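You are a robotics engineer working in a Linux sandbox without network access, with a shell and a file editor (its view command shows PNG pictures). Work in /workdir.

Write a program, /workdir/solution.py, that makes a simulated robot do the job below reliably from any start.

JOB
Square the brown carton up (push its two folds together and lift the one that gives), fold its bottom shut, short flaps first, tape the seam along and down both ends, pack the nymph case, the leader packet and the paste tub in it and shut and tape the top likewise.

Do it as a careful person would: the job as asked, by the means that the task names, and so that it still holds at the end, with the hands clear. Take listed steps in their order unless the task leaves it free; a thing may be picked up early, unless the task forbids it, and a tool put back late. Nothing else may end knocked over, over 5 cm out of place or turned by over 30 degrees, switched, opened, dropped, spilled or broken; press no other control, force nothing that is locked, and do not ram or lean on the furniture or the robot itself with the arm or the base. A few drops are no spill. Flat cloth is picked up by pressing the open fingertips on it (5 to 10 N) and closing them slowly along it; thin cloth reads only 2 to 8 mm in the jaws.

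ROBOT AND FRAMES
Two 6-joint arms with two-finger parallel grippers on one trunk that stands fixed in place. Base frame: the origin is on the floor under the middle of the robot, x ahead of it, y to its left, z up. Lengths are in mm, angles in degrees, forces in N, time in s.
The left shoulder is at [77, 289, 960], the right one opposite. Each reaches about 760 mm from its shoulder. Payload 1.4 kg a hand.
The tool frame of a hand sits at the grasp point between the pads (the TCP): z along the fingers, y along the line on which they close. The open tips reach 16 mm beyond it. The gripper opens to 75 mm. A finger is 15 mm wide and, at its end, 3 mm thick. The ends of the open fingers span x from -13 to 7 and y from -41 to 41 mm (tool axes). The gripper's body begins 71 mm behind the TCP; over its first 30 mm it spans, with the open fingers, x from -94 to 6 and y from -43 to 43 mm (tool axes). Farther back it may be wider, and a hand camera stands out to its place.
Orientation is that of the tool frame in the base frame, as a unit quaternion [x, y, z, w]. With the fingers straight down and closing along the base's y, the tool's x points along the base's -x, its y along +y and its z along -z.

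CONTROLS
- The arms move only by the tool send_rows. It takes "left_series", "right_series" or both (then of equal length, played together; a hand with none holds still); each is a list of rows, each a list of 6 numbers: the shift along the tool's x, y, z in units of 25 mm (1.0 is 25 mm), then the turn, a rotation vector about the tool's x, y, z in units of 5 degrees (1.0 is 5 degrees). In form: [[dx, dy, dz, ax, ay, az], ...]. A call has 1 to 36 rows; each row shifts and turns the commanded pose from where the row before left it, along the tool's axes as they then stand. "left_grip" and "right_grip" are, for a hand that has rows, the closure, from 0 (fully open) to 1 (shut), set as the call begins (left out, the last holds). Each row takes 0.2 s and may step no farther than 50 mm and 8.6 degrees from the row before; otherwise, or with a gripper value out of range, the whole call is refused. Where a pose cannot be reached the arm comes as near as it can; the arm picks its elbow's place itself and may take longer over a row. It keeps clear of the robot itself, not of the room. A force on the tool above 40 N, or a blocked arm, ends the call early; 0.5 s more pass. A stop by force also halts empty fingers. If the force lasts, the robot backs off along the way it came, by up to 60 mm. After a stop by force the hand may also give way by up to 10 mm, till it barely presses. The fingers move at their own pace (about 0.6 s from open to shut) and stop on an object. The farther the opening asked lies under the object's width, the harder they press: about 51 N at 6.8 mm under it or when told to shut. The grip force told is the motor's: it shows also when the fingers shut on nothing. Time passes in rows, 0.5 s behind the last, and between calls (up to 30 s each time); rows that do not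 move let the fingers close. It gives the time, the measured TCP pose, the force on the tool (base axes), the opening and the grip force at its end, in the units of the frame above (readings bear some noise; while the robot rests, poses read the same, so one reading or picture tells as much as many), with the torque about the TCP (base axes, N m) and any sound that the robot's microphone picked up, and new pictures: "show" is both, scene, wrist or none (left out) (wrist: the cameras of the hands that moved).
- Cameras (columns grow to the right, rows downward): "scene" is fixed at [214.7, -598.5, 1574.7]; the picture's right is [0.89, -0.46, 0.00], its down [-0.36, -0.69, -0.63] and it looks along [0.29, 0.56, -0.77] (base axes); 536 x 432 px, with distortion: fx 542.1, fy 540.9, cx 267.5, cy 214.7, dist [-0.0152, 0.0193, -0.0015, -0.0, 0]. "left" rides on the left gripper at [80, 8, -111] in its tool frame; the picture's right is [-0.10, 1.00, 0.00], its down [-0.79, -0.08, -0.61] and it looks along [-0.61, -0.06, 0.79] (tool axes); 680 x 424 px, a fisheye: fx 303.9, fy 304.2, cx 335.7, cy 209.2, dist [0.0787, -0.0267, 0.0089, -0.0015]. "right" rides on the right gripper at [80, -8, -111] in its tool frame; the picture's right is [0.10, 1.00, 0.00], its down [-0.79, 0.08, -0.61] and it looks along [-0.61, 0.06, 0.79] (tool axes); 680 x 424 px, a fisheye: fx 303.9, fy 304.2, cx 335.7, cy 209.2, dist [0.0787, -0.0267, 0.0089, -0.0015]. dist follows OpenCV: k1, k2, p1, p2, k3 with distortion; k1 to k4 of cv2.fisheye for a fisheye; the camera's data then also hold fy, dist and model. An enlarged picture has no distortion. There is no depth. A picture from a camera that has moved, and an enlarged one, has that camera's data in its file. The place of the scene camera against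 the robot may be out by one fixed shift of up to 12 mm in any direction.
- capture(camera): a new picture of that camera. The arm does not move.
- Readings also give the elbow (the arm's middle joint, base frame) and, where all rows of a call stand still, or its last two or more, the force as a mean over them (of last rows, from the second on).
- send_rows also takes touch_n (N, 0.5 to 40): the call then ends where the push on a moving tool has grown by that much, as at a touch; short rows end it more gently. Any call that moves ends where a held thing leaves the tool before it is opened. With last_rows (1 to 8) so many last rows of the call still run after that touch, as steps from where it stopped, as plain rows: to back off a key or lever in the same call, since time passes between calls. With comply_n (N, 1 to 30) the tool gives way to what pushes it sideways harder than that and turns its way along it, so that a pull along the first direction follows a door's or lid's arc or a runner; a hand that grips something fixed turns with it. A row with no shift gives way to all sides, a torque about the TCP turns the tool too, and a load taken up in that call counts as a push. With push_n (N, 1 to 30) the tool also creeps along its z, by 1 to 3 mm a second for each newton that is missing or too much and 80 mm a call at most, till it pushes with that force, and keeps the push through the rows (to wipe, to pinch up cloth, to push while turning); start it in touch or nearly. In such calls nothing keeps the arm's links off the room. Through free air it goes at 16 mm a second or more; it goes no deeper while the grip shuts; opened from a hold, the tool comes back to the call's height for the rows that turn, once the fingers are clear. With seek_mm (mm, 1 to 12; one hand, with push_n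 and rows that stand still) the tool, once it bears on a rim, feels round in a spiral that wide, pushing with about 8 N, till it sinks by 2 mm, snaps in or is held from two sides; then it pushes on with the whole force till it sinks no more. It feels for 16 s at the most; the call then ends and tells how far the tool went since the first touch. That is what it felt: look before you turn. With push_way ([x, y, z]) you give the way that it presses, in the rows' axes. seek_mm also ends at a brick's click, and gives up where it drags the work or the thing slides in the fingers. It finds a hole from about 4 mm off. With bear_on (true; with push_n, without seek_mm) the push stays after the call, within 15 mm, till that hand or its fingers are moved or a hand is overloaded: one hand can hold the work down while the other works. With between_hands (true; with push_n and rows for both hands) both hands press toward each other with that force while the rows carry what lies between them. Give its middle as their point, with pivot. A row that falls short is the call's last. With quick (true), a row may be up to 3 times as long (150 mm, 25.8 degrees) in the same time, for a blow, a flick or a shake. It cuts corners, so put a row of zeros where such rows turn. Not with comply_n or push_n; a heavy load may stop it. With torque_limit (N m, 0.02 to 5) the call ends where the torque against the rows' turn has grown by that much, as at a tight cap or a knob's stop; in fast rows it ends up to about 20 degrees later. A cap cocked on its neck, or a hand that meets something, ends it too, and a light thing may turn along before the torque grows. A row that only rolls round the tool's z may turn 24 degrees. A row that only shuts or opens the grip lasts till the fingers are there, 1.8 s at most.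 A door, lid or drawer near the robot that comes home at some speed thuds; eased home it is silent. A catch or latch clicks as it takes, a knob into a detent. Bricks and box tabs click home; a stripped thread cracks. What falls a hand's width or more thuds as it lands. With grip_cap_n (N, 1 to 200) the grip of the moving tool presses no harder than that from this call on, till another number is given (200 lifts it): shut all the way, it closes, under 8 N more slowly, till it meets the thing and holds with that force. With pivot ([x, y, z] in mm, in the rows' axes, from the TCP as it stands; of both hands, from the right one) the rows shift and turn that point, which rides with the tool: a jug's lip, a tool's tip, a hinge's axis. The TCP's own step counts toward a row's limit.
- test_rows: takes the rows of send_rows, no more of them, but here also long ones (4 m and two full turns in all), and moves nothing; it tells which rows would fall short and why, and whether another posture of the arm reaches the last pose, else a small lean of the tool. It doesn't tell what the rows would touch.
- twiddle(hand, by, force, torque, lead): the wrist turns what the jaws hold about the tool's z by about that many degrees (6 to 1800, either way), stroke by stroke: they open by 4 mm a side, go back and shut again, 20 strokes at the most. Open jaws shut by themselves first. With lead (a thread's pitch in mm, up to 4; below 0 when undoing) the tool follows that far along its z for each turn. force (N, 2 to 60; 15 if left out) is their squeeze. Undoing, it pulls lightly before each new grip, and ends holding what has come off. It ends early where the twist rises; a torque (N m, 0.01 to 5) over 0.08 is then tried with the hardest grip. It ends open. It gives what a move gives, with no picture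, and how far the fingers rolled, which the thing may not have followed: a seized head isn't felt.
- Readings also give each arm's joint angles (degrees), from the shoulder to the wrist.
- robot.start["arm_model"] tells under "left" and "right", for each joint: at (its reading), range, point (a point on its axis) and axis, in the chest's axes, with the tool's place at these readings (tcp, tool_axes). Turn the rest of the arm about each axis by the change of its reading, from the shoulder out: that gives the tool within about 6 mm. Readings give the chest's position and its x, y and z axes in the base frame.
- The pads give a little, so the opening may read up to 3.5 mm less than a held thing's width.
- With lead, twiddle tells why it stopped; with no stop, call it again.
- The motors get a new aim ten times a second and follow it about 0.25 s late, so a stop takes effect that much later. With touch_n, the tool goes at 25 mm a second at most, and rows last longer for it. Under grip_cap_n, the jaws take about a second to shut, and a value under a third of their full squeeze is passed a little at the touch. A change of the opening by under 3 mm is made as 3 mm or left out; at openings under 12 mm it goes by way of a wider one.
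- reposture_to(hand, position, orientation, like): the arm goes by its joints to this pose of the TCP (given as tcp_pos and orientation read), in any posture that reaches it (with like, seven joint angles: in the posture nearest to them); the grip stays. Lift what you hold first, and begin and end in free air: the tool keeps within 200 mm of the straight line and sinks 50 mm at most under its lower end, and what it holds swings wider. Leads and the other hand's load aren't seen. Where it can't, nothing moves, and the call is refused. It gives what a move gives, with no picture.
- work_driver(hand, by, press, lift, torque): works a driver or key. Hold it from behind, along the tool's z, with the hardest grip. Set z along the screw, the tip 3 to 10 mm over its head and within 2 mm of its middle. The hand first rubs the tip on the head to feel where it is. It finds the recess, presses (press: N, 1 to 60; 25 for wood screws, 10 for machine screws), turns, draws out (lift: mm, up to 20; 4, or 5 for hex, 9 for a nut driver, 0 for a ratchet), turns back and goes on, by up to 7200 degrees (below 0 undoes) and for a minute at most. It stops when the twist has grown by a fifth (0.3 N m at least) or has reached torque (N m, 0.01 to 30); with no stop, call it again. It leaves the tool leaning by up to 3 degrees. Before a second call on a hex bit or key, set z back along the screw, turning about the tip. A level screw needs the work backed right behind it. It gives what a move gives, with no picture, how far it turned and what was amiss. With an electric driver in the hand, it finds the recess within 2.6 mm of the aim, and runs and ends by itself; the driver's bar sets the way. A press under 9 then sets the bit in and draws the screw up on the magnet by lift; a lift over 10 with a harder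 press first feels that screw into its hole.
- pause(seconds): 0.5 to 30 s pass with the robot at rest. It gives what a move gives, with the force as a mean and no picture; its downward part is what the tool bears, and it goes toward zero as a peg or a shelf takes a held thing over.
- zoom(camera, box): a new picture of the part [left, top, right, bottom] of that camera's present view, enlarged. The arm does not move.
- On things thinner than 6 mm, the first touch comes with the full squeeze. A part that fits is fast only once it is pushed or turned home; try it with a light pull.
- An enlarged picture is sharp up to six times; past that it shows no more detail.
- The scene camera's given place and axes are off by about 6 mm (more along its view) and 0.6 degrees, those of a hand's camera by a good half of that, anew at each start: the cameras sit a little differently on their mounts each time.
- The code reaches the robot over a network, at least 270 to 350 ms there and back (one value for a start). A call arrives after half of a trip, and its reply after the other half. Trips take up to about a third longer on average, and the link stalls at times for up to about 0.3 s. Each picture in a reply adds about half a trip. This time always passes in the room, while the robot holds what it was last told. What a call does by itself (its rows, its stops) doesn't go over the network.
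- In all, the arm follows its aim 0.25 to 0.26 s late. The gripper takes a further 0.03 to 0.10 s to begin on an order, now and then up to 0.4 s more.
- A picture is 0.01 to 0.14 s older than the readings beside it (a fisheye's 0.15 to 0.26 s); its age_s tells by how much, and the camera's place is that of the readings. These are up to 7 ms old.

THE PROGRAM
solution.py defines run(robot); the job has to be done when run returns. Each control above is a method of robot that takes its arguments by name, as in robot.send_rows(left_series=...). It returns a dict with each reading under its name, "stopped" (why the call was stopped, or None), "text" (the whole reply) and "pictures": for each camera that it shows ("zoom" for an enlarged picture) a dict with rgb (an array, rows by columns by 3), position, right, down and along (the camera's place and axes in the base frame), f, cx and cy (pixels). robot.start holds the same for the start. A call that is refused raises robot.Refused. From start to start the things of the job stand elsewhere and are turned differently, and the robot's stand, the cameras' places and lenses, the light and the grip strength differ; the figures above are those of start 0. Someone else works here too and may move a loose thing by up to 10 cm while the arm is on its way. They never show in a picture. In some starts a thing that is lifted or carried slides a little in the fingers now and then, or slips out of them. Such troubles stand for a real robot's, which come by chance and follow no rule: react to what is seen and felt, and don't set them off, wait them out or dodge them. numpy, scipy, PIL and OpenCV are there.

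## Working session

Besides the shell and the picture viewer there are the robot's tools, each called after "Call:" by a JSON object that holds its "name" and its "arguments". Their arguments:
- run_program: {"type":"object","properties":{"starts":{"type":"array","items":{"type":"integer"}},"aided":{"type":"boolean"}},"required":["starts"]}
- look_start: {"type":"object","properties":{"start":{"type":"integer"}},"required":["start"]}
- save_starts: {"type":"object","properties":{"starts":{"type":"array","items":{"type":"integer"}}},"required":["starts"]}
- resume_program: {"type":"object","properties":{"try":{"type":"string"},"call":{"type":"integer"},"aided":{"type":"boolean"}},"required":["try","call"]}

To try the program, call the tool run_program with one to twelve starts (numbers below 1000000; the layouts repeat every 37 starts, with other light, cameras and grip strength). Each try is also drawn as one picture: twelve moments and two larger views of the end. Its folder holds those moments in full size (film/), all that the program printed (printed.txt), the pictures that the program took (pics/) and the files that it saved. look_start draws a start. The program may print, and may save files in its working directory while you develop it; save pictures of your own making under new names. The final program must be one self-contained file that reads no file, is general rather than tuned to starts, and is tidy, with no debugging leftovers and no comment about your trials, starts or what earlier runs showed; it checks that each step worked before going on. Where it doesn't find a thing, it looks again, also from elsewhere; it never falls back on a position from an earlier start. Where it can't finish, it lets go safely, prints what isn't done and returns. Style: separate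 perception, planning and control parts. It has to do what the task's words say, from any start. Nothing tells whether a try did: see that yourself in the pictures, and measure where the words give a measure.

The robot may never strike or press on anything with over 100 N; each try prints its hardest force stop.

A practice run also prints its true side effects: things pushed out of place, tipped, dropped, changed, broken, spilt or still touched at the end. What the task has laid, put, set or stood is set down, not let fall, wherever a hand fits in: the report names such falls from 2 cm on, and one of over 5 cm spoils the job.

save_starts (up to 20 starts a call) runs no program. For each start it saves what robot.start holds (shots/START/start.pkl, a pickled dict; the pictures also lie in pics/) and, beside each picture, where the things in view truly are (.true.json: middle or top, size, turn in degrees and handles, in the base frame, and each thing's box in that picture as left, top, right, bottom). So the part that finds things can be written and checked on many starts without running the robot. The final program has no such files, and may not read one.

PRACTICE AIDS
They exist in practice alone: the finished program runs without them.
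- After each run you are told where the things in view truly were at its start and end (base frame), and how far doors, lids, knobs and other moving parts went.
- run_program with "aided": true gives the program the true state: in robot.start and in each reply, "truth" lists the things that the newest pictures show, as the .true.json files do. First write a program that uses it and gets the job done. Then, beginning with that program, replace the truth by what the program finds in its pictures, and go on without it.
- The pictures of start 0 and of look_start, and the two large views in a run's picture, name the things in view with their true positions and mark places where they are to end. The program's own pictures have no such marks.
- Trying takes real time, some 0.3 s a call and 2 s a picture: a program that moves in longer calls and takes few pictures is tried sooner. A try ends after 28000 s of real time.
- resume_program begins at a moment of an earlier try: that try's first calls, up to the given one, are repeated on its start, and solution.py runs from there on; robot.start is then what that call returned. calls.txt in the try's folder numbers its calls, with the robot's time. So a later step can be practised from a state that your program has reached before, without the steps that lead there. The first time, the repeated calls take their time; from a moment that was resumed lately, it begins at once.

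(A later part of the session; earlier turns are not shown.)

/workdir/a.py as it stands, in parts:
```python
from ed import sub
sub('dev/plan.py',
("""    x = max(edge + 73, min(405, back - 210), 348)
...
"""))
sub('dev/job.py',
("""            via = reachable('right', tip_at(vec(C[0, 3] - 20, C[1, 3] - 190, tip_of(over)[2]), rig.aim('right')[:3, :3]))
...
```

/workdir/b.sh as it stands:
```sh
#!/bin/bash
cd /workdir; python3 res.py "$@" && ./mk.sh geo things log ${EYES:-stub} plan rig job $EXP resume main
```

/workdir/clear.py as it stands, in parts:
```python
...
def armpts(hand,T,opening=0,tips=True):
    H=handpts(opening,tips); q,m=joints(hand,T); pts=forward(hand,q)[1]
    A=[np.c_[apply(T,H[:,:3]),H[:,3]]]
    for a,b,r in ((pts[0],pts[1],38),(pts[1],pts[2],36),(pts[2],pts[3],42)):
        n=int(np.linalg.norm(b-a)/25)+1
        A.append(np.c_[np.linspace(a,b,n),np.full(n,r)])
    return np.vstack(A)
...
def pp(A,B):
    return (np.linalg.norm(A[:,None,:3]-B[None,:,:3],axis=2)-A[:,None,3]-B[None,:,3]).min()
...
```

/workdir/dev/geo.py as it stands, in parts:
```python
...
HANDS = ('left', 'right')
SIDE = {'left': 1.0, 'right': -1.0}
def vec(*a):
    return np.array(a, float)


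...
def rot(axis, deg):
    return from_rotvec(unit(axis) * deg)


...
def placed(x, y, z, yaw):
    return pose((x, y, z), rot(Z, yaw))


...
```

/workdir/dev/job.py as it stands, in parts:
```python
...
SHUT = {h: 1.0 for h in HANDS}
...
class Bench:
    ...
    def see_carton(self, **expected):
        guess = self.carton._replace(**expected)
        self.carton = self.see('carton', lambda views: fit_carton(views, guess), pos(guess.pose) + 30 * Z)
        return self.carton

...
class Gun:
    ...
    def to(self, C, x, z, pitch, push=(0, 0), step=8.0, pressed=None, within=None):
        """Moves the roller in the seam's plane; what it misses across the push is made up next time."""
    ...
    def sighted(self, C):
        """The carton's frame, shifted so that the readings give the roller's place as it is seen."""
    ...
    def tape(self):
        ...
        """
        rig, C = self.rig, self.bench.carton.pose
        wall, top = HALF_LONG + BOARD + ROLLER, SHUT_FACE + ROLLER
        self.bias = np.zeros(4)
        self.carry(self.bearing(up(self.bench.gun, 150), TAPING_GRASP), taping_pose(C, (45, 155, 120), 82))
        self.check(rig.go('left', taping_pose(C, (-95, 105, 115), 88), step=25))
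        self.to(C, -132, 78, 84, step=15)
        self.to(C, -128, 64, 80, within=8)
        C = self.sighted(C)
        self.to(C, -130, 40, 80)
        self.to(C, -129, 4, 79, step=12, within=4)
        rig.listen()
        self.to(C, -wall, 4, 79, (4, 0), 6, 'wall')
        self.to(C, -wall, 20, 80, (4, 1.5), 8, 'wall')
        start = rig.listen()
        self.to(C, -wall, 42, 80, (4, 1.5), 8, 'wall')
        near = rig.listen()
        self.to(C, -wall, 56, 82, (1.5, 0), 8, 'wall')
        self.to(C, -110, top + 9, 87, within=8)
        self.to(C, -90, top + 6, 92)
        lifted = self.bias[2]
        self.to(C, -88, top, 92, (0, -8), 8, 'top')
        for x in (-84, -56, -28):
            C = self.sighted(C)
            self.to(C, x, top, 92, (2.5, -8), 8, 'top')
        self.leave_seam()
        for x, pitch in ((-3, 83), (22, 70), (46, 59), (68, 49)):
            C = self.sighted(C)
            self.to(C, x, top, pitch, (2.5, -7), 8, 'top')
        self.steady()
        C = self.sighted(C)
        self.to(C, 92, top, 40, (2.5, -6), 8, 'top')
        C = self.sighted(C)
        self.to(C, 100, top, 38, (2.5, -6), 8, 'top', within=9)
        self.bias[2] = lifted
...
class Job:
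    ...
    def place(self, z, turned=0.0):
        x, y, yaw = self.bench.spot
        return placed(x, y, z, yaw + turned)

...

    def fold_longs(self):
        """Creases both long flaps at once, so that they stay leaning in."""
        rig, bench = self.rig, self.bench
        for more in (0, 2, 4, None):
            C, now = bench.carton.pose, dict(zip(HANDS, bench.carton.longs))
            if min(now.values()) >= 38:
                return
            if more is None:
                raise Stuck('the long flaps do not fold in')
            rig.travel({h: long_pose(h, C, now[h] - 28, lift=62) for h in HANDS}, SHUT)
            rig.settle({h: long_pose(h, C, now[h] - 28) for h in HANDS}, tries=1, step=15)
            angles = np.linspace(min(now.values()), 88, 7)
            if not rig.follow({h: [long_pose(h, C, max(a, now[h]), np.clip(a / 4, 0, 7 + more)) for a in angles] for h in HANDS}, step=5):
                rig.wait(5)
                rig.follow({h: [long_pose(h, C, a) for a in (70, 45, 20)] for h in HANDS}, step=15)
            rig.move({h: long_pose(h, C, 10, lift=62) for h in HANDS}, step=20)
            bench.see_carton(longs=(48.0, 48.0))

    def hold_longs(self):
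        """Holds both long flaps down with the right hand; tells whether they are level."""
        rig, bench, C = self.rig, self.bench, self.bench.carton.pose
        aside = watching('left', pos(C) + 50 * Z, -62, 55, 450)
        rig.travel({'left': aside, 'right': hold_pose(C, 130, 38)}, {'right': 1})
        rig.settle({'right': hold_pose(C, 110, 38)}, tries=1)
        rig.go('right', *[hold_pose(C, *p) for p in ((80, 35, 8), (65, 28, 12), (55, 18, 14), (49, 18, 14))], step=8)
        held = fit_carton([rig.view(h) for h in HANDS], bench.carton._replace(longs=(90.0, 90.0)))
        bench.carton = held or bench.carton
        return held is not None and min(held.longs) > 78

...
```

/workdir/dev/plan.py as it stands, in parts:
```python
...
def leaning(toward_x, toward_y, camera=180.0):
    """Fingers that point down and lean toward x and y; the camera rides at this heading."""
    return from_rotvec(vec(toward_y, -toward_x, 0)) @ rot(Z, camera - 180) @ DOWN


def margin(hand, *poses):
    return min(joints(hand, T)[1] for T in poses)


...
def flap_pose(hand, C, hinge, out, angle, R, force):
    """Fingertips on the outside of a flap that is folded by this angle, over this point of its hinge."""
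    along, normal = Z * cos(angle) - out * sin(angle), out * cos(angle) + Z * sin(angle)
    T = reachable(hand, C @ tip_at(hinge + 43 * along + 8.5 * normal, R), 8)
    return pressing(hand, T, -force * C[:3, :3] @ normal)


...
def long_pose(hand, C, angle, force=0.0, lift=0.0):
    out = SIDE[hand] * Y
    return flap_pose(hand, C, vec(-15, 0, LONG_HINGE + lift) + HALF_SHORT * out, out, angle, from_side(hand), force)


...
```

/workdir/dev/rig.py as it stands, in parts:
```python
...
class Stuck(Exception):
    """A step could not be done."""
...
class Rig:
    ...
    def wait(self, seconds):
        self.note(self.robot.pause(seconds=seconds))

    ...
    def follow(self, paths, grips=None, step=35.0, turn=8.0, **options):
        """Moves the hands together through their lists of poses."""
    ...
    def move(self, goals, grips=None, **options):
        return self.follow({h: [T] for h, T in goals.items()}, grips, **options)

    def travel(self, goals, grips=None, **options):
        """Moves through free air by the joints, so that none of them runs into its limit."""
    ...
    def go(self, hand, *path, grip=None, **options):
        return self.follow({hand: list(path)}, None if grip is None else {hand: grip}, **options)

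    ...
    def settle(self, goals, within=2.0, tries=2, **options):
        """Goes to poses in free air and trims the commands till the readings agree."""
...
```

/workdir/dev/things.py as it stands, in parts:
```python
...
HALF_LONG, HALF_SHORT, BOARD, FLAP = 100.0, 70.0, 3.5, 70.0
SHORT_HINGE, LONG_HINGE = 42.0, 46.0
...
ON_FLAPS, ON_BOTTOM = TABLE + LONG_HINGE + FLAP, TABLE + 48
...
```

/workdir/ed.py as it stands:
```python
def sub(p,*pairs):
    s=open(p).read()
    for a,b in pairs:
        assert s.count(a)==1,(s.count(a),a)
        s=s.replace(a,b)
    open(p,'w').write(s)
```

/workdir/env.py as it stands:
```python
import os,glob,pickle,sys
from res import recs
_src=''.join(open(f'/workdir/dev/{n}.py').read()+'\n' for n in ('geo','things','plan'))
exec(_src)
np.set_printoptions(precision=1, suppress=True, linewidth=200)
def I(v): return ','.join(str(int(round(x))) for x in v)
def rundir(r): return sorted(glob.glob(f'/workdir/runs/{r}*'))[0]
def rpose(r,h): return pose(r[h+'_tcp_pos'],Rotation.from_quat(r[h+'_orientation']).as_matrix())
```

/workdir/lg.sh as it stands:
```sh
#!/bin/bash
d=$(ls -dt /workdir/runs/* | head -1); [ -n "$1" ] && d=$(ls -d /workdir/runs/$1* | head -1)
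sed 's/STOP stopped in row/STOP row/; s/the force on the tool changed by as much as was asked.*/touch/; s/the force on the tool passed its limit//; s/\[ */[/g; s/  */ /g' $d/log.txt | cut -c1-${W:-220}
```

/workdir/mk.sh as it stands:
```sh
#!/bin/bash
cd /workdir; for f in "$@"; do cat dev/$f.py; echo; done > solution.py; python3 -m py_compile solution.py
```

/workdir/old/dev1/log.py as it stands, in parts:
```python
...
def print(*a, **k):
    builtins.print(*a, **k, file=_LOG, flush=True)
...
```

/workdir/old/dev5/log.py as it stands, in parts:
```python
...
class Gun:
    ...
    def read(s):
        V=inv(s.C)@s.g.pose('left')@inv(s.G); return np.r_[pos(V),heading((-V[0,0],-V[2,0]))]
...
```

Call:
{"name": "run_program", "arguments": {"starts": [0,3,17,18], "aided": true}}

```text
start 0: the program ran to its end; ended at 507 s after 205 calls; force stops 0; side effects: none; picture: runs/079_start0/film.png
truly, at the start (base frame, mm): nymph case middle [622.0, -329.0, 743.0], turned -147.0 degrees; brown carton inside top [495.0, 80.0, 803.0], turned -90.0 degrees; leader packet middle [481.0, -345.0, 744.0], turned 33.0 degrees; paste tub middle [418.0, -247.0, 746.0], turned 153.0 degrees; brown carton left bottom flap middle [458.0, 110.0, 738.0], turned to 0.0 degrees (shut 90.0, open 0.0); brown carton front bottom flap middle [454.0, 80.0, 732.0], turned to 0.0 degrees (shut 90.0, open 0.0); brown carton back bottom flap middle [454.0, -60.0, 741.0], turned to 0.0 degrees (shut 90.0, open 0.0); brown carton left wall middle [535.0, 110.0, 738.0], turned to 2.0 degrees (shut 90.0, open 0.0); brown carton right bottom flap middle [458.0, -90.0, 734.0], turned to -0.0 degrees (shut 90.0, open 0.0); brown carton back wall middle [535.0, -60.0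, 741.0], turned to 178.0 degrees (shut 90.0, open 0.0); brown carton left top flap middle [612.0, 110.0, 738.0], turned to 0.0 degrees (shut 90.0, open 0.0); brown carton right wall middle [535.0, -90.0, 734.0], turned to 2.0 degrees (shut 90.0, open 0.0); brown carton front top flap middle [616.0, 80.0, 732.0], turned to 0.0 degrees (shut 90.0, open 0.0); red tape gun middle [554.0, 315.0, 759.0], turned 0.0 degrees; brown carton back top flap middle [616.0, -60.0, 741.0], turned to 0.0 degrees (shut 90.0, open 0.0); scrap tray middle [560.0, -455.0, 741.0], turned -87.0 degrees
truly, at the end (base frame, mm): brown carton middle [442.0, 134.0, 846.0], turned -172.0 degrees; nymph case middle [520.0, -322.0, 743.0], turned -147.0 degrees; brown carton inside top [451.0, 63.0, 886.0], turned -172.0 degrees; leader packet middle [452.0, -422.0, 744.0], turned -63.0 degrees; brown carton front bottom flap middle [446.0, 106.0, 913.0], turned to 53.3 degrees (shut 90.0, open 0.0); brown carton back bottom flap middle [457.0, -7.0, 928.0], turned to 2.2 degrees (shut 90.0, open 0.0); brown carton right bottom flap middle [384.0, 53.0, 885.0], turned to 95.5 degrees (shut 90.0, open 0.0); brown carton back wall middle [458.0, -9.0, 846.0], turned to 91.4 degrees (shut 90.0, open 0.0); brown carton left bottom flap middle [515.0, 72.0, 886.0], turned to 93.1 degrees (shut 90.0, open 0.0); brown carton right wall middle [349.0, 49.0, 846.0], turned to 88.6 degrees (shut 90.0, open 0.0); brown carton front top flap middle [442.0, 133.0, 765.0], turned to 1.0 degrees (shut 90.0, open 0.0); brown carton back top flap middle [457.0, -8.0, 765.0], turned to 1.3 degrees (shut 90.0, open 0.0); brown carton right top flap middle [349.0, 49.0, 769.0], turned to 0.1 degrees (shut 90.0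, open 0.0); red tape gun middle [526.0, 355.0, 759.0], turned -69.0 degrees
truly, parts that move: brown carton left bottom flap turns from 90 (shut) to 0 (open) degrees: 0 at the start, 0 to 159.4 on the way, 93.1 at the end; brown carton front bottom flap turns from 90 (shut) to 0 (open) degrees: 0 at the start, -3.7 to 90.4 on the way, 53.3 at the end; brown carton back bottom flap turns from 90 (shut) to 0 (open) degrees: 0 at the start, -20.9 to 2.3 on the way, 2.2 at the end; brown carton left wall turns from 90 (shut) to 0 (open) degrees: 2 at the start, 2 to 135 on the way, 87.2 at the end; brown carton right bottom flap turns from 90 (shut) to 0 (open) degrees: -0 at the start, -0 to 158.2 on the way, 95.5 at the end; brown carton back wall turns from 90 (shut) to 0 (open) degrees: 178 at the start, 45 to 178 on the way, 91.4 at the end; brown carton left top flap turns from 90 (shut) to 0 (open) degrees: 0 at the start, 0 to 2.2 on the way, 1.2 at the end; brown carton right wall turns from 90 (shut) to 0 (open) degrees: 2 at the start, 2 to 135 on the way, 88.6 at the end
failed shut and tape the bottom

start 3: the program ran to its end; ended at 1245 s after 578 calls; force stops 0; side effects: none; picture: runs/079_start3/film.png
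truly, at the start (base frame, mm): brown carton middle [372.0, 325.0, 732.0], turned -79.0 degrees; nymph case middle [582.0, -89.0, 743.0], turned 87.0 degrees; brown carton inside top [333.0, 317.0, 803.0], turned -79.0 degrees; leader packet middle [324.0, -5.0, 744.0], turned 12.0 degrees; paste tub middle [255.0, -86.0, 746.0], turned -126.0 degrees; brown carton back bottom flap middle [320.0, 172.0, 741.0], turned to 0.0 degrees (shut 90.0, open 0.0); brown carton left bottom flap middle [290.0, 339.0, 738.0], turned to 0.0 degrees (shut 90.0, open 0.0); brown carton front bottom flap middle [292.0, 309.0, 732.0], turned to 0.0 degrees (shut 90.0, open 0.0); brown carton back wall middle [399.0, 187.0, 741.0], turned to 178.0 degrees (shut 90.0, open 0.0); brown carton left wall middle [366.0, 354.0, 738.0], turned to 2.0 degrees (shut 90.0, open 0.0); brown carton left top flap middle [442.0, 369.0, 738.0], turned to 0.0 degrees (shut 90.0, open 0.0); brown carton front top flap middle [452.0, 341.0, 732.0], turned to 0.0 degrees (shut 90.0, open 0.0); brown carton back top flap middle [479.0, 203.0, 741.0], turned to 0.0 degrees (shut 90.0, open 0.0); scrap tray middle [410.0, -255.0, 741.0], turned -87.0 degrees; red tape gun middle [422.0, 532.0, 759.0], turned 2.0 degrees; carton leaflet middle [631.0, 235.0, 863.0], turned -92.0 degrees
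truly, at the end (base frame, mm): brown carton middle [308.0, 149.0, 777.0], turned 39.0 degrees; brown carton inside top [353.0, 93.0, 738.0], turned 39.0 degrees; brown carton left top flap middle [303.0, 55.0, 819.0], turned to 90.7 degrees (shut 90.0, open 0.0); red tape gun middle [435.0, 519.0, 759.0], turned -1.0 degrees; brown carton left wall middle [276.0, 31.0, 777.0], turned to 87.2 degrees (shut 90.0, open 0.0); brown carton back top flap middle [381.0, 69.0, 823.0], turned to 90.4 degrees (shut 90.0, open 0.0); brown carton front top flap middle [331.0, 121.0, 823.0], turned to 90.3 degrees (shut 90.0, open 0.0); brown carton back wall middle [403.0, 41.0, 777.0], turned to 92.8 degrees (shut 90.0, open 0.0); brown carton right top flap middle [408.0, 135.0, 816.0], turned to 94.6 degrees (shut 90.0, open 0.0); brown carton front bottom flap middle [331.0, 121.0, 732.0], turned to 90.0 degrees (shut 90.0, open 0.0); brown carton right wall middle [435.0, 159.0, 777.0], turned to 87.2 degrees (shut 90.0, open 0.0); scrap tray middle [410.0, -255.0, 741.0], turned -87.0 degrees; carton leaflet middle [643.0, 231.0, 863.0], turned -94.0 degrees
truly, parts that move: brown carton back bottom flap turns from 90 (shut) to 0 (open) degrees: 0 at the start, -13.8 to 90.4 on the way, 90 at the end; brown carton left bottom flap turns from 90 (shut) to 0 (open) degrees: 0 at the start, 0 to 158.6 on the way, 92.9 at the end; brown carton front bottom flap turns from 90 (shut) to 0 (open) degrees: 0 at the start, -2.3 to 90.3 on the way, 90 at the end; brown carton back wall turns from 90 (shut) to 0 (open) degrees: 178 at the start, 45 to 178 on the way, 92.8 at the end; brown carton left wall turns from 90 (shut) to 0 (open) degrees: 2 at the start, 2 to 135 on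 the way, 87.2 at the end; brown carton left top flap turns from 90 (shut) to 0 (open) degrees: 0 at the start, 0 to 144.2 on the way, 90.7 at the end; brown carton front top flap turns from 90 (shut) to 0 (open) degrees: 0 at the start, -11.3 to 90.4 on the way, 90.3 at the end; brown carton back top flap turns from 90 (shut) to 0 (open) degrees: 0 at the start, -11.8 to 90.4 on the way, 90.4 at the end

start 17: the program ran to its end; ended at 506 s after 205 calls; force stops 0; side effects: none; picture: runs/079_start17/film.png
truly, at the start (base frame, mm): brown carton middle [389.0, 40.0, 732.0], turned 87.0 degrees; nymph case middle [508.0, -248.0, 743.0], turned -73.0 degrees; brown carton inside top [428.0, 38.0, 803.0], turned 87.0 degrees; leader packet middle [371.0, -201.0, 744.0], turned 71.0 degrees; paste tub middle [310.0, -293.0, 746.0], turned -174.0 degrees; brown carton left top flap middle [310.0, 14.0, 738.0], turned to 0.0 degrees (shut 90.0, open 0.0); brown carton front top flap middle [308.0, 44.0, 732.0], turned to 0.0 degrees (shut 90.0, open 0.0); brown carton back top flap middle [315.0, 184.0, 741.0], turned to 0.0 degrees (shut 90.0, open 0.0); brown carton left wall middle [387.0, 10.0, 738.0], turned to 2.0 degrees (shut 90.0, open 0.0); brown carton right top flap middle [320.0, 214.0, 734.0], turned to -0.0 degrees (shut 90.0, open 0.0); brown carton back wall middle [396.0, 180.0, 741.0], turned to 178.0 degrees (shut 90.0, open 0.0); brown carton right wall middle [398.0, 210.0, 734.0], turned to 2.0 degrees (shut 90.0, open 0.0); brown carton left bottom flap middle [465.0, 6.0, 738.0], turned to 0.0 degrees (shut 90.0, open 0.0); brown carton front bottom flap middle [470.0, 36.0, 732.0], turned to 0.0 degrees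 (shut 90.0, open 0.0); brown carton back bottom flap middle [477.0, 175.0, 741.0], turned to 0.0 degrees (shut 90.0, open 0.0); scrap tray middle [460.0, -405.0, 741.0], turned -87.0 degrees
truly, at the end (base frame, mm): brown carton middle [292.0, 171.0, 846.0], turned -149.0 degrees; nymph case middle [508.0, -248.0, 743.0], turned -73.0 degrees; brown carton inside top [329.0, 109.0, 886.0], turned -149.0 degrees; leader packet middle [359.0, -486.0, 744.0], turned -32.0 degrees; paste tub middle [310.0, -293.0, 746.0], turned -174.0 degrees; brown carton front bottom flap middle [307.0, 146.0, 913.0], turned to 53.2 degrees (shut 90.0, open 0.0); brown carton back bottom flap middle [362.0, 47.0, 928.0], turned to 2.0 degrees (shut 90.0, open 0.0); brown carton right bottom flap middle [271.0, 73.0, 884.0], turned to 96.4 degrees (shut 90.0, open 0.0); brown carton left bottom flap middle [384.0, 143.0, 888.0], turned to 90.5 degrees (shut 90.0, open 0.0); brown carton right wall middle [240.0, 55.0, 846.0], turned to 88.1 degrees (shut 90.0, open 0.0); brown carton back wall middle [363.0, 46.0, 846.0], turned to 91.9 degrees (shut 90.0, open 0.0); brown carton left wall middle [415.0, 161.0, 846.0], turned to 88.1 degrees (shut 90.0, open 0.0); brown carton front top flap middle [293.0, 170.0, 765.0], turned to 0.7 degrees (shut 90.0, open 0.0); brown carton right top flap middle [240.0, 56.0, 769.0], turned to 0.0 degrees (shut 90.0, open 0.0); brown carton back top flap middle [362.0, 46.0, 765.0], turned to 1.3 degrees (shut 90.0, open 0.0); brown carton left top flap middle [414.0, 160.0, 769.0], turned to 1.1 degrees (shut 90.0, open 0.0)
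truly, parts that move: brown carton left top flap turns from 90 (shut) to 0 (open) degrees: 0 at the start, -0.1 to 2 on the way, 1.1 at the end; brown carton front top flap turns from 90 (shut) to 0 (open) degrees: 0 at the start, -1.1 to 4.7 on the way, 0.7 at the end; brown carton back top flap turns from 90 (shut) to 0 (open) degrees: 0 at the start, 0 to 3 on the way, 1.3 at the end; brown carton left wall turns from 90 (shut) to 0 (open) degrees: 2 at the start, 2 to 135 on the way, 88.1 at the end; brown carton right top flap turns from 90 (shut) to 0 (open) degrees: -0 at the start, -0.8 to 0.1 on the way, 0 at the end; brown carton back wall turns from 90 (shut) to 0 (open) degrees: 178 at the start, 45 to 178 on the way, 91.9 at the end; brown carton right wall turns from 90 (shut) to 0 (open) degrees: 2 at the start, 2 to 135 on the way, 88.1 at the end; brown carton left bottom flap turns from 90 (shut) to 0 (open) degrees: 0 at the start, 0 to 149.9 on the way, 90.5 at the end
failed shut and tape the bottom

start 18: the program ran to its end; ended at 438 s after 169 calls; force stops 0; side effects: none; picture: runs/079_start18/film.png
truly, at the start (base frame, mm): brown carton middle [380.0, 105.0, 732.0], turned -86.0 degrees; nymph case middle [532.0, -246.0, 743.0], turned -132.0 degrees; brown carton inside top [340.0, 103.0, 803.0], turned -86.0 degrees; leader packet middle [309.0, -317.0, 744.0], turned -77.0 degrees; paste tub middle [360.0, -214.0, 746.0], turned 132.0 degrees; brown carton left bottom flap middle [300.0, 130.0, 738.0], turned to 0.0 degrees (shut 90.0, open 0.0); brown carton front bottom flap middle [298.0, 100.0, 732.0], turned to 0.0 degrees (shut 90.0, open 0.0); brown carton left wall middle [378.0, 135.0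, 738.0], turned to 2.0 degrees (shut 90.0, open 0.0); brown carton left top flap middle [455.0, 140.0, 738.0], turned to 0.0 degrees (shut 90.0, open 0.0); brown carton back bottom flap middle [308.0, -40.0, 741.0], turned to 0.0 degrees (shut 90.0, open 0.0); brown carton front top flap middle [461.0, 111.0, 732.0], turned to 0.0 degrees (shut 90.0, open 0.0); brown carton back wall middle [389.0, -34.0, 741.0], turned to 178.0 degrees (shut 90.0, open 0.0); brown carton back top flap middle [470.0, -29.0, 741.0], turned to 0.0 degrees (shut 90.0, open 0.0); red tape gun middle [536.0, 331.0, 759.0], turned 4.0 degrees; carton leaflet middle [699.0, 10.0, 863.0], turned -90.0 degrees; scrap tray middle [460.0, -455.0, 741.0], turned -87.0 degrees
truly, at the end (base frame, mm): brown carton middle [404.0, 57.0, 846.0], turned -146.0 degrees; nymph case middle [532.0, -246.0, 743.0], turned -132.0 degrees; leader packet middle [309.0, -317.0, 744.0], turned -77.0 degrees; paste tub middle [332.0, -525.0, 746.0], turned 81.0 degrees; brown carton front bottom flap middle [407.0, 53.0, 928.0], turned to 7.0 degrees (shut 90.0, open 0.0); brown carton right bottom flap middle [387.0, -43.0, 889.0], turned to 88.6 degrees (shut 90.0, open 0.0); brown carton back bottom flap middle [463.0, -43.0, 913.0], turned to 53.2 degrees (shut 90.0, open 0.0); brown carton right wall middle [357.0, -61.0, 846.0], turned to 87.5 degrees (shut 90.0, open 0.0); brown carton left bottom flap middle [496.0, 33.0, 884.0], turned to 96.5 degrees (shut 90.0, open 0.0); brown carton back wall middle [479.0, -66.0, 846.0], turned to 92.5 degrees (shut 90.0, open 0.0); brown carton left wall middle [526.0, 52.0, 846.0], turned to 87.5 degrees (shut 90.0, open 0.0); brown carton right top flap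 middle [356.0, -61.0, 769.0], turned to -0.0 degrees (shut 90.0, open 0.0); brown carton front top flap middle [404.0, 56.0, 765.0], turned to 1.2 degrees (shut 90.0, open 0.0); brown carton back top flap middle [476.0, -62.0, 765.0], turned to 8.4 degrees (shut 90.0, open 0.0); brown carton left top flap middle [526.0, 52.0, 769.0], turned to 0.7 degrees (shut 90.0, open 0.0); red tape gun middle [461.0, 372.0, 759.0], turned -69.0 degrees
truly, parts that move: brown carton left bottom flap turns from 90 (shut) to 0 (open) degrees: 0 at the start, 0 to 159.7 on the way, 96.5 at the end; brown carton front bottom flap turns from 90 (shut) to 0 (open) degrees: 0 at the start, -2.3 to 7.2 on the way, 7 at the end; brown carton left wall turns from 90 (shut) to 0 (open) degrees: 2 at the start, 2 to 135 on the way, 87.5 at the end; brown carton left top flap turns from 90 (shut) to 0 (open) degrees: 0 at the start, 0 to 2.9 on the way, 0.7 at the end; brown carton back bottom flap turns from 90 (shut) to 0 (open) degrees: 0 at the start, -14.6 to 90.4 on the way, 53.2 at the end; brown carton front top flap turns from 90 (shut) to 0 (open) degrees: 0 at the start, -14.9 to 1.3 on the way, 1.2 at the end; brown carton back wall turns from 90 (shut) to 0 (open) degrees: 178 at the start, 45 to 178 on the way, 92.5 at the end; brown carton back top flap turns from 90 (shut) to 0 (open) degrees: 0 at the start, -0.7 to 19.9 on the way, 8.4 at the end
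failed shut and tape the bottom
```

```bash
cd /workdir; for r in 0 17 18 3; do echo $r; W=170 ./lg.sh 079_start$r | awk '/== 4/{f=1} f' | grep -E 'fold_longs|fit_carton' | grep -B1 -A6 -m3 fold_longs | cut -c1-140 | head -9; done; W=170 ./lg.sh 079_start3 | grep -E '^tape|find_roller|stowed' | tr '\n' ';' | sed 's/> find_roller//g'
```

```text
0
 > fit_carton 459,20,846 yaw20 sh3 S100,101 L-1,-7
#429 fold_longs l 413,121,1002 d3,4,2 r1,-2,-1 F0,0,2 w0 m30 r 475,-90,996 d-2,3,0 r0,-1,1 F-4,-1,-1 w0 m31 
#431 fold_longs l 412,120,941 d1,3,3 r1,-1,-1 F0,-1,2 w0 m43 r 478,-88,935 d1,5,2 r0,0,0 F0,0,1 w0 m45 
#432 fold_longs l 413,118,937 d2,1,0 r0,0,0 F-1,0,1 w0 m44 r 479,-91,933 d2,2,-1 r0,0,0 F1,0,1 w0 m45 
#438 fold_longs l 429,59,913 d-4,-1,14 r-3,1,0 F-2,11,17 w0 m50 r 460,-46,895 d14,-13,-2 r-3,-3,-1 F2,-10,5 w0 m54 
#446 fold_longs l 427,82,945 d5,-2,-2 r-1,0,1 F2,0,1 w0 m44 r 468,-55,944 d4,1,-3 r0,0,-1 F-1,0,-1 w0 m47 
#448 fold_longs l 426,89,1007 d7,-2,-4 r0,0,1 F0,-1,-1 w0 m30 r 470,-62,1006 d4,2,-3 r1,-1,-1 F0,0,-2 w0 m32 
 > fit_carton 457,27,846 yaw19 sh3 S93,96 L52,2
#457 fold_longs l 425,89,1008 d2,0,-1 r0,0,0 F0,0,1 w0 m29 r 470,-82,999 d-2,-2,-1 r0,0,0 F-2,0,-1 w0 m33 
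17
 > fit_carton 372,53,846 yaw44 sh3 S98,99 L-2,-4
#427 fold_longs l 293,126,1005 d6,4,5 r1,-1,-1 F1,0,0 w0 m43 r 436,-31,997 d3,10,0 r0,-1,0 F-4,-1,-2 w0 m19 
#429 fold_longs l 289,126,945 d2,4,7 r0,0,1 F0,0,1 w0 m31 r 432,-34,935 d0,7,0 r0,0,0 F1,1,0 w0 m33 
#430 fold_longs l 290,124,939 d2,2,1 r0,-1,0 F0,1,1 w0 m30 r 435,-40,932 d2,1,-3 r0,0,0 F4,0,0 w0 m34 
#436 fold_longs l 325,74,907 d-2,-8,9 r-3,-1,-1 F-5,9,14 w0 m37 r 401,-5,898 d18,-7,-2 r-1,-5,0 F6,-6,4 w0 m46 
#444 fold_longs l 319,92,948 d7,-4,1 r-1,-1,1 F1,-2,0 w0 m37 r 412,-13,947 d5,1,0 r1,-1,0 F-4,-1,0 w0 m39 
#446 fold_longs l 319,98,1011 d13,-4,1 r-1,-2,1 F0,0,-2 w0 m41 r 418,-17,1010 d6,4,1 r1,-2,0 F-4,-1,-2 w0 m23 
 > fit_carton 358,68,846 yaw43 sh3 S91,97 L52,2
#455 fold_longs l 307,111,1009 d6,0,0 r0,-1,0 F2,0,1 w0 m44 r 415,-22,1000 d0,2,0 r0,-1,0 F-4,-1,-1 w0 m26 
18
 > fit_carton 366,64,846 yaw39 sh3 S97,92 L-1,-1
#360 fold_longs l 289,142,1001 d1,1,1 r1,-1,-1 F0,0,2 w0 m45 r 418,-31,995 d0,3,-3 r0,0,0 F-2,-1,0 w0 m27 
#362 fold_longs l 287,142,940 d-1,1,2 r0,0,0 F0,0,0 w0 m34 r 414,-29,935 d-4,4,-1 r0,0,0 F1,0,2 w0 m41 
#363 fold_longs l 290,139,938 d2,-1,1 r0,0,0 F0,0,2 w0 m34 r 420,-32,936 d3,1,-1 r0,-1,0 F-4,-1,-1 w0 m40 
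#369 fold_longs l 316,89,907 d-9,-7,8 r-3,2,-2 F-4,8,14 w0 m40 r 380,12,903 d9,0,4 r2,-2,0 F2,-3,5 w0 m49 
#376 fold_longs l 317,110,948 d8,-3,0 r-1,-1,1 F2,-1,-1 w0 m40 r 399,-5,944 d4,1,-2 r1,-1,0 F-4,-1,0 w0 m44 
#378 fold_longs l 312,116,1010 d7,-2,0 r-1,-1,1 F0,-1,-1 w0 m47 r 407,-9,1008 d7,4,-1 r1,-2,0 F-3,-1,0 w0 m29 
 > fit_carton 392,42,846 yaw38 sh3 S97,89 L7,51
#387 fold_longs l 320,115,1002 d1,0,-2 r1,-1,-1 F1,0,1 w0 m48 r 420,-27,1005 d1,0,-2 r-1,0,-1 F-3,0,-1 w0 m26 
3
 > fit_carton 353,104,846 yaw34 sh2 S96,86 L-2,0
#525 fold_longs l 285,190,1002 d4,4,2 r1,-1,0 F0,0,0 w0 m35 r 396,7,998 d0,4,-2 r0,-1,1 F-3,-1,-2 w0 m39 
#527 fold_longs l 283,190,940 d1,4,2 r0,0,0 F-1,-1,0 w0 m38 r 396,6,937 d1,2,0 r0,0,0 F0,0,1 w0 m47 
#528 fold_longs l 284,187,938 d2,0,1 r0,-1,0 F0,0,1 w0 m38 r 396,5,933 d1,2,-4 r0,0,0 F4,2,0 w0 m47 
#534 fold_longs l 315,128,913 d-2,-9,12 r-4,0,-1 F-3,7,14 w0 m40 r 363,54,905 d10,5,7 r2,-3,0 F1,-3,6 w0 m54 
#542 fold_longs l 308,155,949 d7,-3,1 r0,-1,1 F2,0,0 w0 m42 r 380,36,942 d4,4,-4 r1,-1,0 F0,0,-1 w0 m49 
#543 fold_longs l 304,163,1009 d7,-1,-1 r0,-1,1 F-1,-1,-1 w0 m38 r 385,33,1005 d4,8,-4 r1,-1,0 F0,0,-1 w0 m41 
 > fit_carton 357,105,846 yaw33 sh2 S96,88 L52,50
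 > fit_carton 352,98,846 yaw38 sh3 S96,89 L51,49
  -112,14,53;  -98,6,59;  -53,3,60;  -31,-1,59;  -19,-5,59;  3,-14,59;  31,-17,60;  49,-10,60;  56,-2,59;  76,6,59;tape rip | rip | ripripripriprip, ripripripriprip | ripriprip | snap 55;stowed nymph case 2,43,-13;stowed leader packet -1,-44,8;stowed paste tub -2,41,9;  -109,14,59;  -80,1,59;  -62,2,59;  -37,2,59;  -23,-7,58;  4,-11,59;  25,-18,60;  35,-15,60;  53,-3,59;  81,-2,58;tape riprip | rip | ripripripriprip, ripripriprip | ripriprip, snap, rip | rip, snap 55;
```

```bash
cd /workdir; for r in 0 17 18 3; do echo $r; W=170 ./lg.sh 079_start$r | awk '/== 4/{f=1} f' | grep -E 'fold_shorts|fit_carton' | grep -B1 -A6 -m1 fold_shorts | cut -c1-140 | sed -n '1p;4,8p'; done;  W=170 ./lg.sh 079_start3 | awk '/== 7/{f=1} f' | grep -E 'fold_shorts|fit_carton' | grep -B1 -A6 -m1 fold_shorts | cut -c1-140
```

```text
0
 > fit_carton 454,18,846 yaw26 sh6 S41,39 L-2,-7
#389 fold_shorts l 538,67,942 d3,-1,-3 r0,0,0 F5,-2,1 w0 m16 r 372,-30,944 d3,2,-1 r0,-1,0 F-3,-1,0 w0 m30 
#396 fold_shorts l 527,60,865 d-9,-4,0 r-1,2,0 F-5,1,0 w0 m21 r 387,-19,864 d20,15,3 r2,-4,1 F5,2,5 w0 m31 
#420 fold_shorts l 519,56,933 d4,-1,-1 r0,-1,0 F5,-2,1 w0 m11 r 396,-15,932 d5,5,-2 r0,-1,0 F2,1,1 w0 m29 
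#422 fold_shorts l 514,57,998 d1,0,-5 r1,0,0 F4,-1,1 w0 m15 r 395,-16,1004 d4,4,0 r1,-2,1 F-1,-2,-2 w0 m13 
 > fit_carton 459,20,846 yaw20 sh3 S100,101 L-1,-7
17
 > fit_carton 370,52,846 yaw45 sh4 S36,38 L-1,-4
#386 fold_shorts l 444,124,945 d8,-4,-1 r0,-2,1 F3,-2,0 w0 m39 r 305,-20,945 d1,2,-1 r1,0,1 F-1,-1,0 w0 m32 
#393 fold_shorts l 423,113,868 d-8,-7,3 r-2,2,1 F-4,0,1 w0 m58 r 314,-8,865 d12,16,4 r4,-3,1 F2,2,3 w0 m33 
#417 fold_shorts l 423,104,936 d7,-4,2 r-1,-2,1 F-3,1,-1 w0 m44 r 327,4,931 d4,8,-3 r1,-1,0 F2,2,0 w0 m32 
#418 fold_shorts l 428,103,1005 d12,-5,1 r-1,-2,1 F-4,1,-2 w0 m28 r 329,8,1006 d6,11,2 r1,-2,1 F-1,-2,0 w0 m20 
 > fit_carton 372,53,846 yaw44 sh3 S98,99 L-2,-4
18
 > fit_carton 364,62,846 yaw40 sh5 S38,34 L-1,-3
#318 fold_shorts l 439,130,945 d4,-1,-1 r0,-1,0 F3,0,0 w0 m35 r 291,-8,947 d1,1,1 r1,0,0 F0,0,1 w0 m37 
#325 fold_shorts l 423,120,868 d-9,-5,2 r-2,2,1 F-5,0,2 w0 m55 r 304,8,865 d13,17,4 r5,-4,2 F4,4,6 w0 m39 
#349 fold_shorts l 420,112,935 d5,-3,1 r-1,-1,1 F-1,0,0 w0 m40 r 317,16,931 d4,5,-3 r1,-1,1 F2,2,0 w0 m37 
#350 fold_shorts l 422,112,1006 d7,-3,2 r-1,-2,1 F-4,1,-2 w0 m24 r 318,17,1003 d5,6,-1 r1,-1,1 F-1,-1,-1 w0 m22 
 > fit_carton 366,64,846 yaw39 sh3 S97,92 L-1,-1
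3
 > fit_carton 354,97,846 yaw39 sh6 S40,33 L-2,-1
#444 fold_shorts l 430,163,943 d5,-1,-2 r0,-1,1 F1,0,-1 w0 m34 r 281,29,945 d2,3,-1 r0,-1,0 F-3,-2,0 w0 m37 
#452 fold_shorts l 414,152,867 d-10,-7,1 r-2,2,1 F-5,-2,4 w0 m55 r 304,47,866 d22,20,5 r5,-5,2 F4,2,8 w0 m39 
#475 fold_shorts l 412,146,935 d6,-3,1 r0,-2,1 F-3,0,-1 w0 m39 r 308,52,931 d5,6,-3 r1,-1,1 F1,2,0 w0 m37 
#477 fold_shorts l 414,145,1006 d9,-3,2 r0,-2,1 F-2,0,-2 w0 m23 r 308,54,1002 d5,8,-2 r1,-2,1 F-2,-2,-1 w0 m22 
 > fit_carton 354,100,846 yaw37 sh2 S96,84 L-2,-1
#987 fold_shorts l 448,177,934 d1,-5,2 r1,-1,0 F-3,1,-1 w0 m34 r 263,12,931 d4,-1,-2 r-1,-1,-2 F0,1,1 w0 m44 
#989 fold_shorts l 447,176,874 d0,-5,4 r1,-1,0 F0,0,1 w0 m47 r 261,11,869 d2,-2,-1 r-1,-1,-1 F-1,0,1 w0 m48 
#990 fold_shorts l 450,180,869 d3,-1,-1 r0,-1,1 F-3,1,-1 w0 m47 r 262,14,869 d3,1,-1 r0,0,0 F-2,-1,0 w0 m47 
#998 fold_shorts l 408,145,803 d-6,-7,0 r-2,2,1 F-5,0,4 w0 m63 r 301,56,804 d13,23,7 r6,-2,1 F1,0,4 w0 m45 
#999 fold_shorts l 414,150,796 d-9,-8,-1 r-1,2,1 F-4,-1,3 w0 m64 r 303,47,797 d23,21,6 r5,-5,2 F4,3,8 w0 m46 
#1023 fold_shorts l 410,147,861 d4,-1,-4 r0,-1,1 F0,0,-1 w0 m54 r 307,53,862 d6,7,-3 r1,-1,1 F2,2,0 w0 m45 
#1024 fold_shorts l 412,147,932 d6,0,-3 r0,-1,1 F1,-1,-2 w0 m39 r 308,55,931 d7,8,-4 r1,-1,1 F0,0,-2 w0 m39 
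```

```bash
cd /workdir; cat > k21.py <<'E'
from env import *
import clear as CL
def sp(hand,C,angle,force,lx,ly):
    deep = np.clip((angle - 80) / 50, 0, 1)
    R = rot(Z, 180 * (hand == 'right')) @ leaning(-10+(lx+10)*deep, -25+(ly+25)*deep, 90)
    return flap_pose(hand, C, vec(SIDE[hand] * HALF_LONG, 0, SHORT_HINGE), SIDE[hand] * X, angle, R, force)
for spot in ((352,93,42),(360,52,38),(400,38,33),(448,22,28)):
  for z in (ON_FLAPS,ON_BOTTOM):
    C=placed(spot[0],spot[1],z,spot[2]); out=[]
    for ll,lr,ly in((-5,-5,-22),(-5,3,-22),(-8,4,-22),(-5,4,-27),(-5,8,-27)):
        row=[]
        for a in (90,110,125,140,160):
            T={'left':sp('left',C,a,0,ll,ly),'right':sp('right',C,a,0,lr,ly)}
            A={h:CL.armpts(h,T[h],0) for h in HANDS}
            row.append(round(CL.pp(A['left'],A['right'])))
        out.append(','.join(map(str,row))+' m%d,%d'%tuple(margin(h,T[h]) for h in HANDS))
    print(spot,z,' | '.join(out))
E
python3 k21.py
```

```text
(352, 93, 42) 846.0 59,51,52,62,85 m52,39 | 56,43,40,49,72 m52,27 | 57,45,43,52,75 m50,25 | 55,42,38,47,69 m59,26 | 54,38,31,39,61 m59,19
(352, 93, 42) 778.0 59,51,52,62,85 m61,39 | 56,43,40,49,72 m61,37 | 57,45,43,52,75 m63,37 | 55,42,38,47,69 m55,35 | 54,38,31,39,61 m55,31
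(360, 52, 38) 846.0 59,51,52,62,85 m50,39 | 56,43,40,49,72 m50,30 | 57,45,43,52,75 m48,29 | 55,42,38,47,69 m57,29 | 54,38,31,39,61 m57,23
(360, 52, 38) 778.0 59,51,52,62,85 m64,39 | 56,43,40,49,72 m64,37 | 57,45,43,52,75 m61,37 | 55,42,38,47,69 m63,35 | 54,38,31,39,61 m63,33
(400, 38, 33) 846.0 59,51,52,62,85 m42,40 | 56,43,40,49,72 m42,29 | 57,45,43,52,75 m39,27 | 55,42,38,47,69 m50,28 | 54,38,31,39,61 m50,21
(400, 38, 33) 778.0 59,51,52,62,85 m55,40 | 56,43,40,49,72 m55,38 | 57,45,43,52,75 m52,37 | 55,42,38,47,69 m63,35 | 54,38,31,39,61 m63,33
(448, 22, 28) 846.0 59,51,52,62,85 m28,39 | 56,43,40,49,72 m28,25 | 57,45,43,52,75 m20,23 | 55,42,38,47,69 m38,24 | 54,38,31,39,61 m38,17
(448, 22, 28) 778.0 59,51,52,62,85 m41,40 | 56,43,40,49,72 m41,37 | 57,45,43,52,75 m36,36 | 55,42,38,47,69 m50,35 | 54,38,31,39,61 m50,29
```

```bash
cd /workdir; cat > e1.py <<'E'
from ed import sub
s=open('dev/job.py').read()
a=s.index('    def fold_longs'); b=s.index('    def hold_longs')
s=s[:a]+'''    def fold_longs(self):
        """Creases the long flaps one after the other, while the other hand keeps the carton in place."""
        rig, bench = self.rig, self.bench
        for force in (7, 9, 11, None):
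            C, now = bench.carton.pose, dict(zip(HANDS, bench.carton.longs))
            if min(now.values()) >= 38:
                return
            if force is None:
                raise Stuck('the long flaps do not fold in')
            first, second = HANDS if now['left'] > now['right'] + 20 else HANDS[::-1]
            rig.travel({h: long_pose(h, C, now[h] - 28, lift=62) for h in HANDS}, SHUT)
            rig.settle({h: long_pose(h, C, now[h] - 28) for h in HANDS}, tries=1, step=15)
            rig.move({first: long_pose(first, C, now[first]), second: long_pose(second, C, now[second], 1.5, -24)}, step=8)
            for h in (first, second):
                rig.go(h, *[long_pose(h, C, a, np.clip(a / 4, 0, force)) for a in np.linspace(now[h], 88, 7)], step=6)
            rig.wait(5)
            rig.follow({h: [long_pose(h, C, a) for a in (70, 45, 20)] + [long_pose(h, C, 10, lift=62)] for h in HANDS}, step=15)
            bench.see_carton(longs=(50.0, 50.0))

'''+s[b:]
open('dev/job.py','w').write(s)
sub('dev/plan.py',("""    deep = np.clip((angle - 80) / 50, 0, 1)
    R = rot(Z, 180 * (hand == 'right')) @ leaning(5 * deep - 10, 3 * deep - 25, 90)
""","""    lean = np.interp(angle, (80, 125, 160), (-10, -5, -2 if hand == 'left' else 6))
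    R = rot(Z, 180 * (hand == 'right')) @ leaning(lean, np.interp(angle, (80, 130), (-25, -22)), 90)
"""),
("""    out = SIDE[hand] * Y
    return flap""","""    out = SIDE[hand] * Y
    return flap"""))
sub('dev/job.py',("""            C = self.sighted(C)
            self.to(C, x, top, pitch, (2.5, -7), 8, 'top')
""","""            C = self.sighted(C)
            self.bias[1] += drift
            self.to(C, x, top, pitch, (2.5, -7), 8, 'top')
"""),("for x, pitch in ((-3, 83), (22, 70), (46, 59), (68, 49)):","for x, pitch, drift in ((-3, 83, 8), (22, 70, 6), (46, 59, 1), (68, 49, -2)):"))
E
python3 e1.py; ./b.sh 079_start17 4 9;  W=170 ./lg.sh 079_start3 | awk '/== 7/{f=1} f' | grep -E 'to l|find_roller|guess' | sed -n 7,45p | cut -c1-100
```

```text
079_start17 ['146', '320.6', 's', 'pause']
#1130 to l 258,2,991 d-40,7,-20 r1,7,-3 F-4,-3,-4 w22 m14 rip
#1132 to l 255,0,1020 d-40,5,-14 r1,5,-4 F-2,-2,-7 w22 m16 rip
#1133 to l 253,8,1040 d-37,5,-8 r0,3,-3 F-3,-3,-6 w22 m17 rip
#1134 to l 243,13,1040 d-29,13,-8 r2,1,-1 F1,-4,-4 w22 m17 
#1136 to l 228,3,1049 d-29,16,-14 r4,1,-1 F0,0,-6 w22 m21 
#1137 to l 232,0,1052 d-30,17,-15 r4,1,-1 F-1,3,-5 w22 m22 
#1138 to l 233,-4,1048 d-33,15,-15 r3,3,-1 F-2,2,-3 w22 m22 
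#1141 to l 242,0,1036 d-22,10,21 r-2,-4,0 F-1,0,5 w22 m21 rip
 guess -85,5,54
 > find_roller -80,1,59
#1142 to l 246,2,1032 d-23,5,24 r-3,-3,-1 F-1,-1,6 w22 m20 rip
 guess -63,2,58
 > find_roller -62,2,59
#1144 to l 270,19,1032 d-19,9,24 r-2,-6,0 F-1,0,6 w22 m19 rip
 guess -33,0,60
 > find_roller -37,2,59
#1147 to l 292,32,1035 d-19,7,25 r-1,-6,0 F-3,1,4 w22 m20 rip
 guess -18,-5,60
 > find_roller -23,-7,58
#1154 to l 339,71,1042 d-18,7,19 r0,-5,0 F-2,0,5 w22 m21 rip, rip
 guess 9,-9,59
 > find_roller 4,-11,59
#1157 to l 394,118,1036 d-18,3,17 r-1,-3,0 F-3,-1,4 w22 m26 
 guess 31,-13,55
 > find_roller 25,-18,60
#1160 to l 438,162,1016 d-19,-2,17 r-3,1,0 F0,-1,10 w22 m32 rip
 guess 38,-11,53
 > find_roller 35,-15,60
#1163 to l 473,202,990 d-21,-5,10 r-5,6,-1 F-2,-1,9 w22 m29 rip
 guess 52,0,54
 > find_roller 53,-3,59
#1170 to l 510,233,971 d-21,-8,8 r-4,7,-1 F-3,-2,7 w22 m24 rip
 guess 80,1,56
 > find_roller 81,-2,58
#1172 to l 521,246,970 d-20,-7,7 r-5,7,-1 F-2,-1,6 w22 m23 
#1174 to l 541,262,956 d-8,-1,-2 r2,-3,1 F-3,-1,-3 w22 m18 
#1175 to l 542,261,942 d-10,-3,-3 r1,0,1 F-3,-2,-3 w22 m18 
#1176 to l 545,262,944 d-10,-2,-5 r1,-1,1 F0,0,-6 w22 m19 
#1178 to l 534,253,947 d2,5,-2 r5,-7,3 F6,5,-5 w22 m16 rip
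```

```bash
cd /workdir; cat > e1.py <<'E'
from ed import sub
sub('dev/job.py',("""            self.bias[1] += drift
""","""            self.bias[1:3] += lead
"""),("for x, pitch, drift in ((-3, 83, 8), (22, 70, 6), (46, 59, 1), (68, 49, -2)):","for x, pitch, *lead in ((-3, 83, 8, 0), (22, 70, 6, 2), (46, 59, 1, 6), (68, 49, -2, 4)):"))
E
python3 e1.py; ./b.sh 079_start17 4 5
```

```text
079_start17 ['146', '320.6', 's', 'pause']
```

Call:
{"name": "resume_program", "arguments": {"try": "079_start17", "call": 146, "aided": true}}

```text
start 17: the program ran to its end; ended at 521 s after 64 calls; force stops 0; side effects: none; picture: runs/080_start17/film.png
truly, at the start (base frame, mm): brown carton middle [389.0, 40.0, 732.0], turned 87.0 degrees; nymph case middle [508.0, -248.0, 743.0], turned -73.0 degrees; brown carton inside top [428.0, 38.0, 803.0], turned 87.0 degrees; leader packet middle [371.0, -201.0, 744.0], turned 71.0 degrees; paste tub middle [310.0, -293.0, 746.0], turned -174.0 degrees; brown carton left top flap middle [310.0, 14.0, 738.0], turned to 0.0 degrees (shut 90.0, open 0.0); brown carton front top flap middle [308.0, 44.0, 732.0], turned to 0.0 degrees (shut 90.0, open 0.0); brown carton back top flap middle [315.0, 184.0, 741.0], turned to 0.0 degrees (shut 90.0, open 0.0); brown carton left wall middle [387.0, 10.0, 738.0], turned to 2.0 degrees (shut 90.0, open 0.0); brown carton right top flap middle [320.0, 214.0, 734.0], turned to -0.0 degrees (shut 90.0, open 0.0); brown carton back wall middle [396.0, 180.0, 741.0], turned to 178.0 degrees (shut 90.0, open 0.0); brown carton right wall middle [398.0, 210.0, 734.0], turned to 2.0 degrees (shut 90.0, open 0.0); brown carton left bottom flap middle [465.0, 6.0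, 738.0], turned to 0.0 degrees (shut 90.0, open 0.0); brown carton front bottom flap middle [470.0, 36.0, 732.0], turned to 0.0 degrees (shut 90.0, open 0.0); brown carton back bottom flap middle [477.0, 175.0, 741.0], turned to 0.0 degrees (shut 90.0, open 0.0); scrap tray middle [460.0, -405.0, 741.0], turned -87.0 degrees
truly, at the end (base frame, mm): brown carton middle [314.0, 160.0, 846.0], turned -167.0 degrees; nymph case middle [508.0, -248.0, 743.0], turned -73.0 degrees; brown carton inside top [330.0, 90.0, 886.0], turned -167.0 degrees; leader packet middle [359.0, -486.0, 744.0], turned -32.0 degrees; paste tub middle [310.0, -293.0, 746.0], turned -174.0 degrees; brown carton front bottom flap middle [321.0, 132.0, 913.0], turned to 53.3 degrees (shut 90.0, open 0.0); brown carton back bottom flap middle [351.0, 22.0, 927.0], turned to 1.4 degrees (shut 90.0, open 0.0); brown carton right bottom flap middle [268.0, 77.0, 885.0], turned to 94.1 degrees (shut 90.0, open 0.0); brown carton left bottom flap middle [398.0, 104.0, 888.0], turned to 90.3 degrees (shut 90.0, open 0.0); brown carton back wall middle [351.0, 21.0, 846.0], turned to 87.9 degrees (shut 90.0, open 0.0); brown carton right wall middle [233.0, 68.0, 846.0], turned to 92.1 degrees (shut 90.0, open 0.0); brown carton left wall middle [432.0, 113.0, 846.0], turned to 92.1 degrees (shut 90.0, open 0.0); brown carton front top flap middle [314.0, 160.0, 765.0], turned to 1.3 degrees (shut 90.0, open 0.0); brown carton right top flap middle [233.0, 68.0, 769.0], turned to -1.2 degrees (shut 90.0, open 0.0); brown carton back top flap middle [350.0, 26.0, 765.0], turned to 7.7 degrees (shut 90.0, open 0.0); brown carton left top flap middle [431.0, 113.0, 769.0], turned to 1.0 degrees (shut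 90.0, open 0.0)
truly, parts that move: brown carton left top flap turns from 90 (shut) to 0 (open) degrees: 0 at the start, -0.1 to 2 on the way, 1 at the end; brown carton front top flap turns from 90 (shut) to 0 (open) degrees: 0 at the start, -6 to 5.8 on the way, 1.3 at the end; brown carton back top flap turns from 90 (shut) to 0 (open) degrees: 0 at the start, -1.5 to 19.4 on the way, 7.7 at the end; brown carton left wall turns from 90 (shut) to 0 (open) degrees: 2 at the start, 2 to 135 on the way, 92.1 at the end; brown carton right top flap turns from 90 (shut) to 0 (open) degrees: -0 at the start, -1.3 to 0.1 on the way, -1.2 at the end; brown carton back wall turns from 90 (shut) to 0 (open) degrees: 178 at the start, 45 to 178 on the way, 87.9 at the end; brown carton right wall turns from 90 (shut) to 0 (open) degrees: 2 at the start, 2 to 135 on the way, 92.1 at the end; brown carton left bottom flap turns from 90 (shut) to 0 (open) degrees: 0 at the start, 0 to 149 on the way, 90.3 at the end
failed shut and tape the bottom
```

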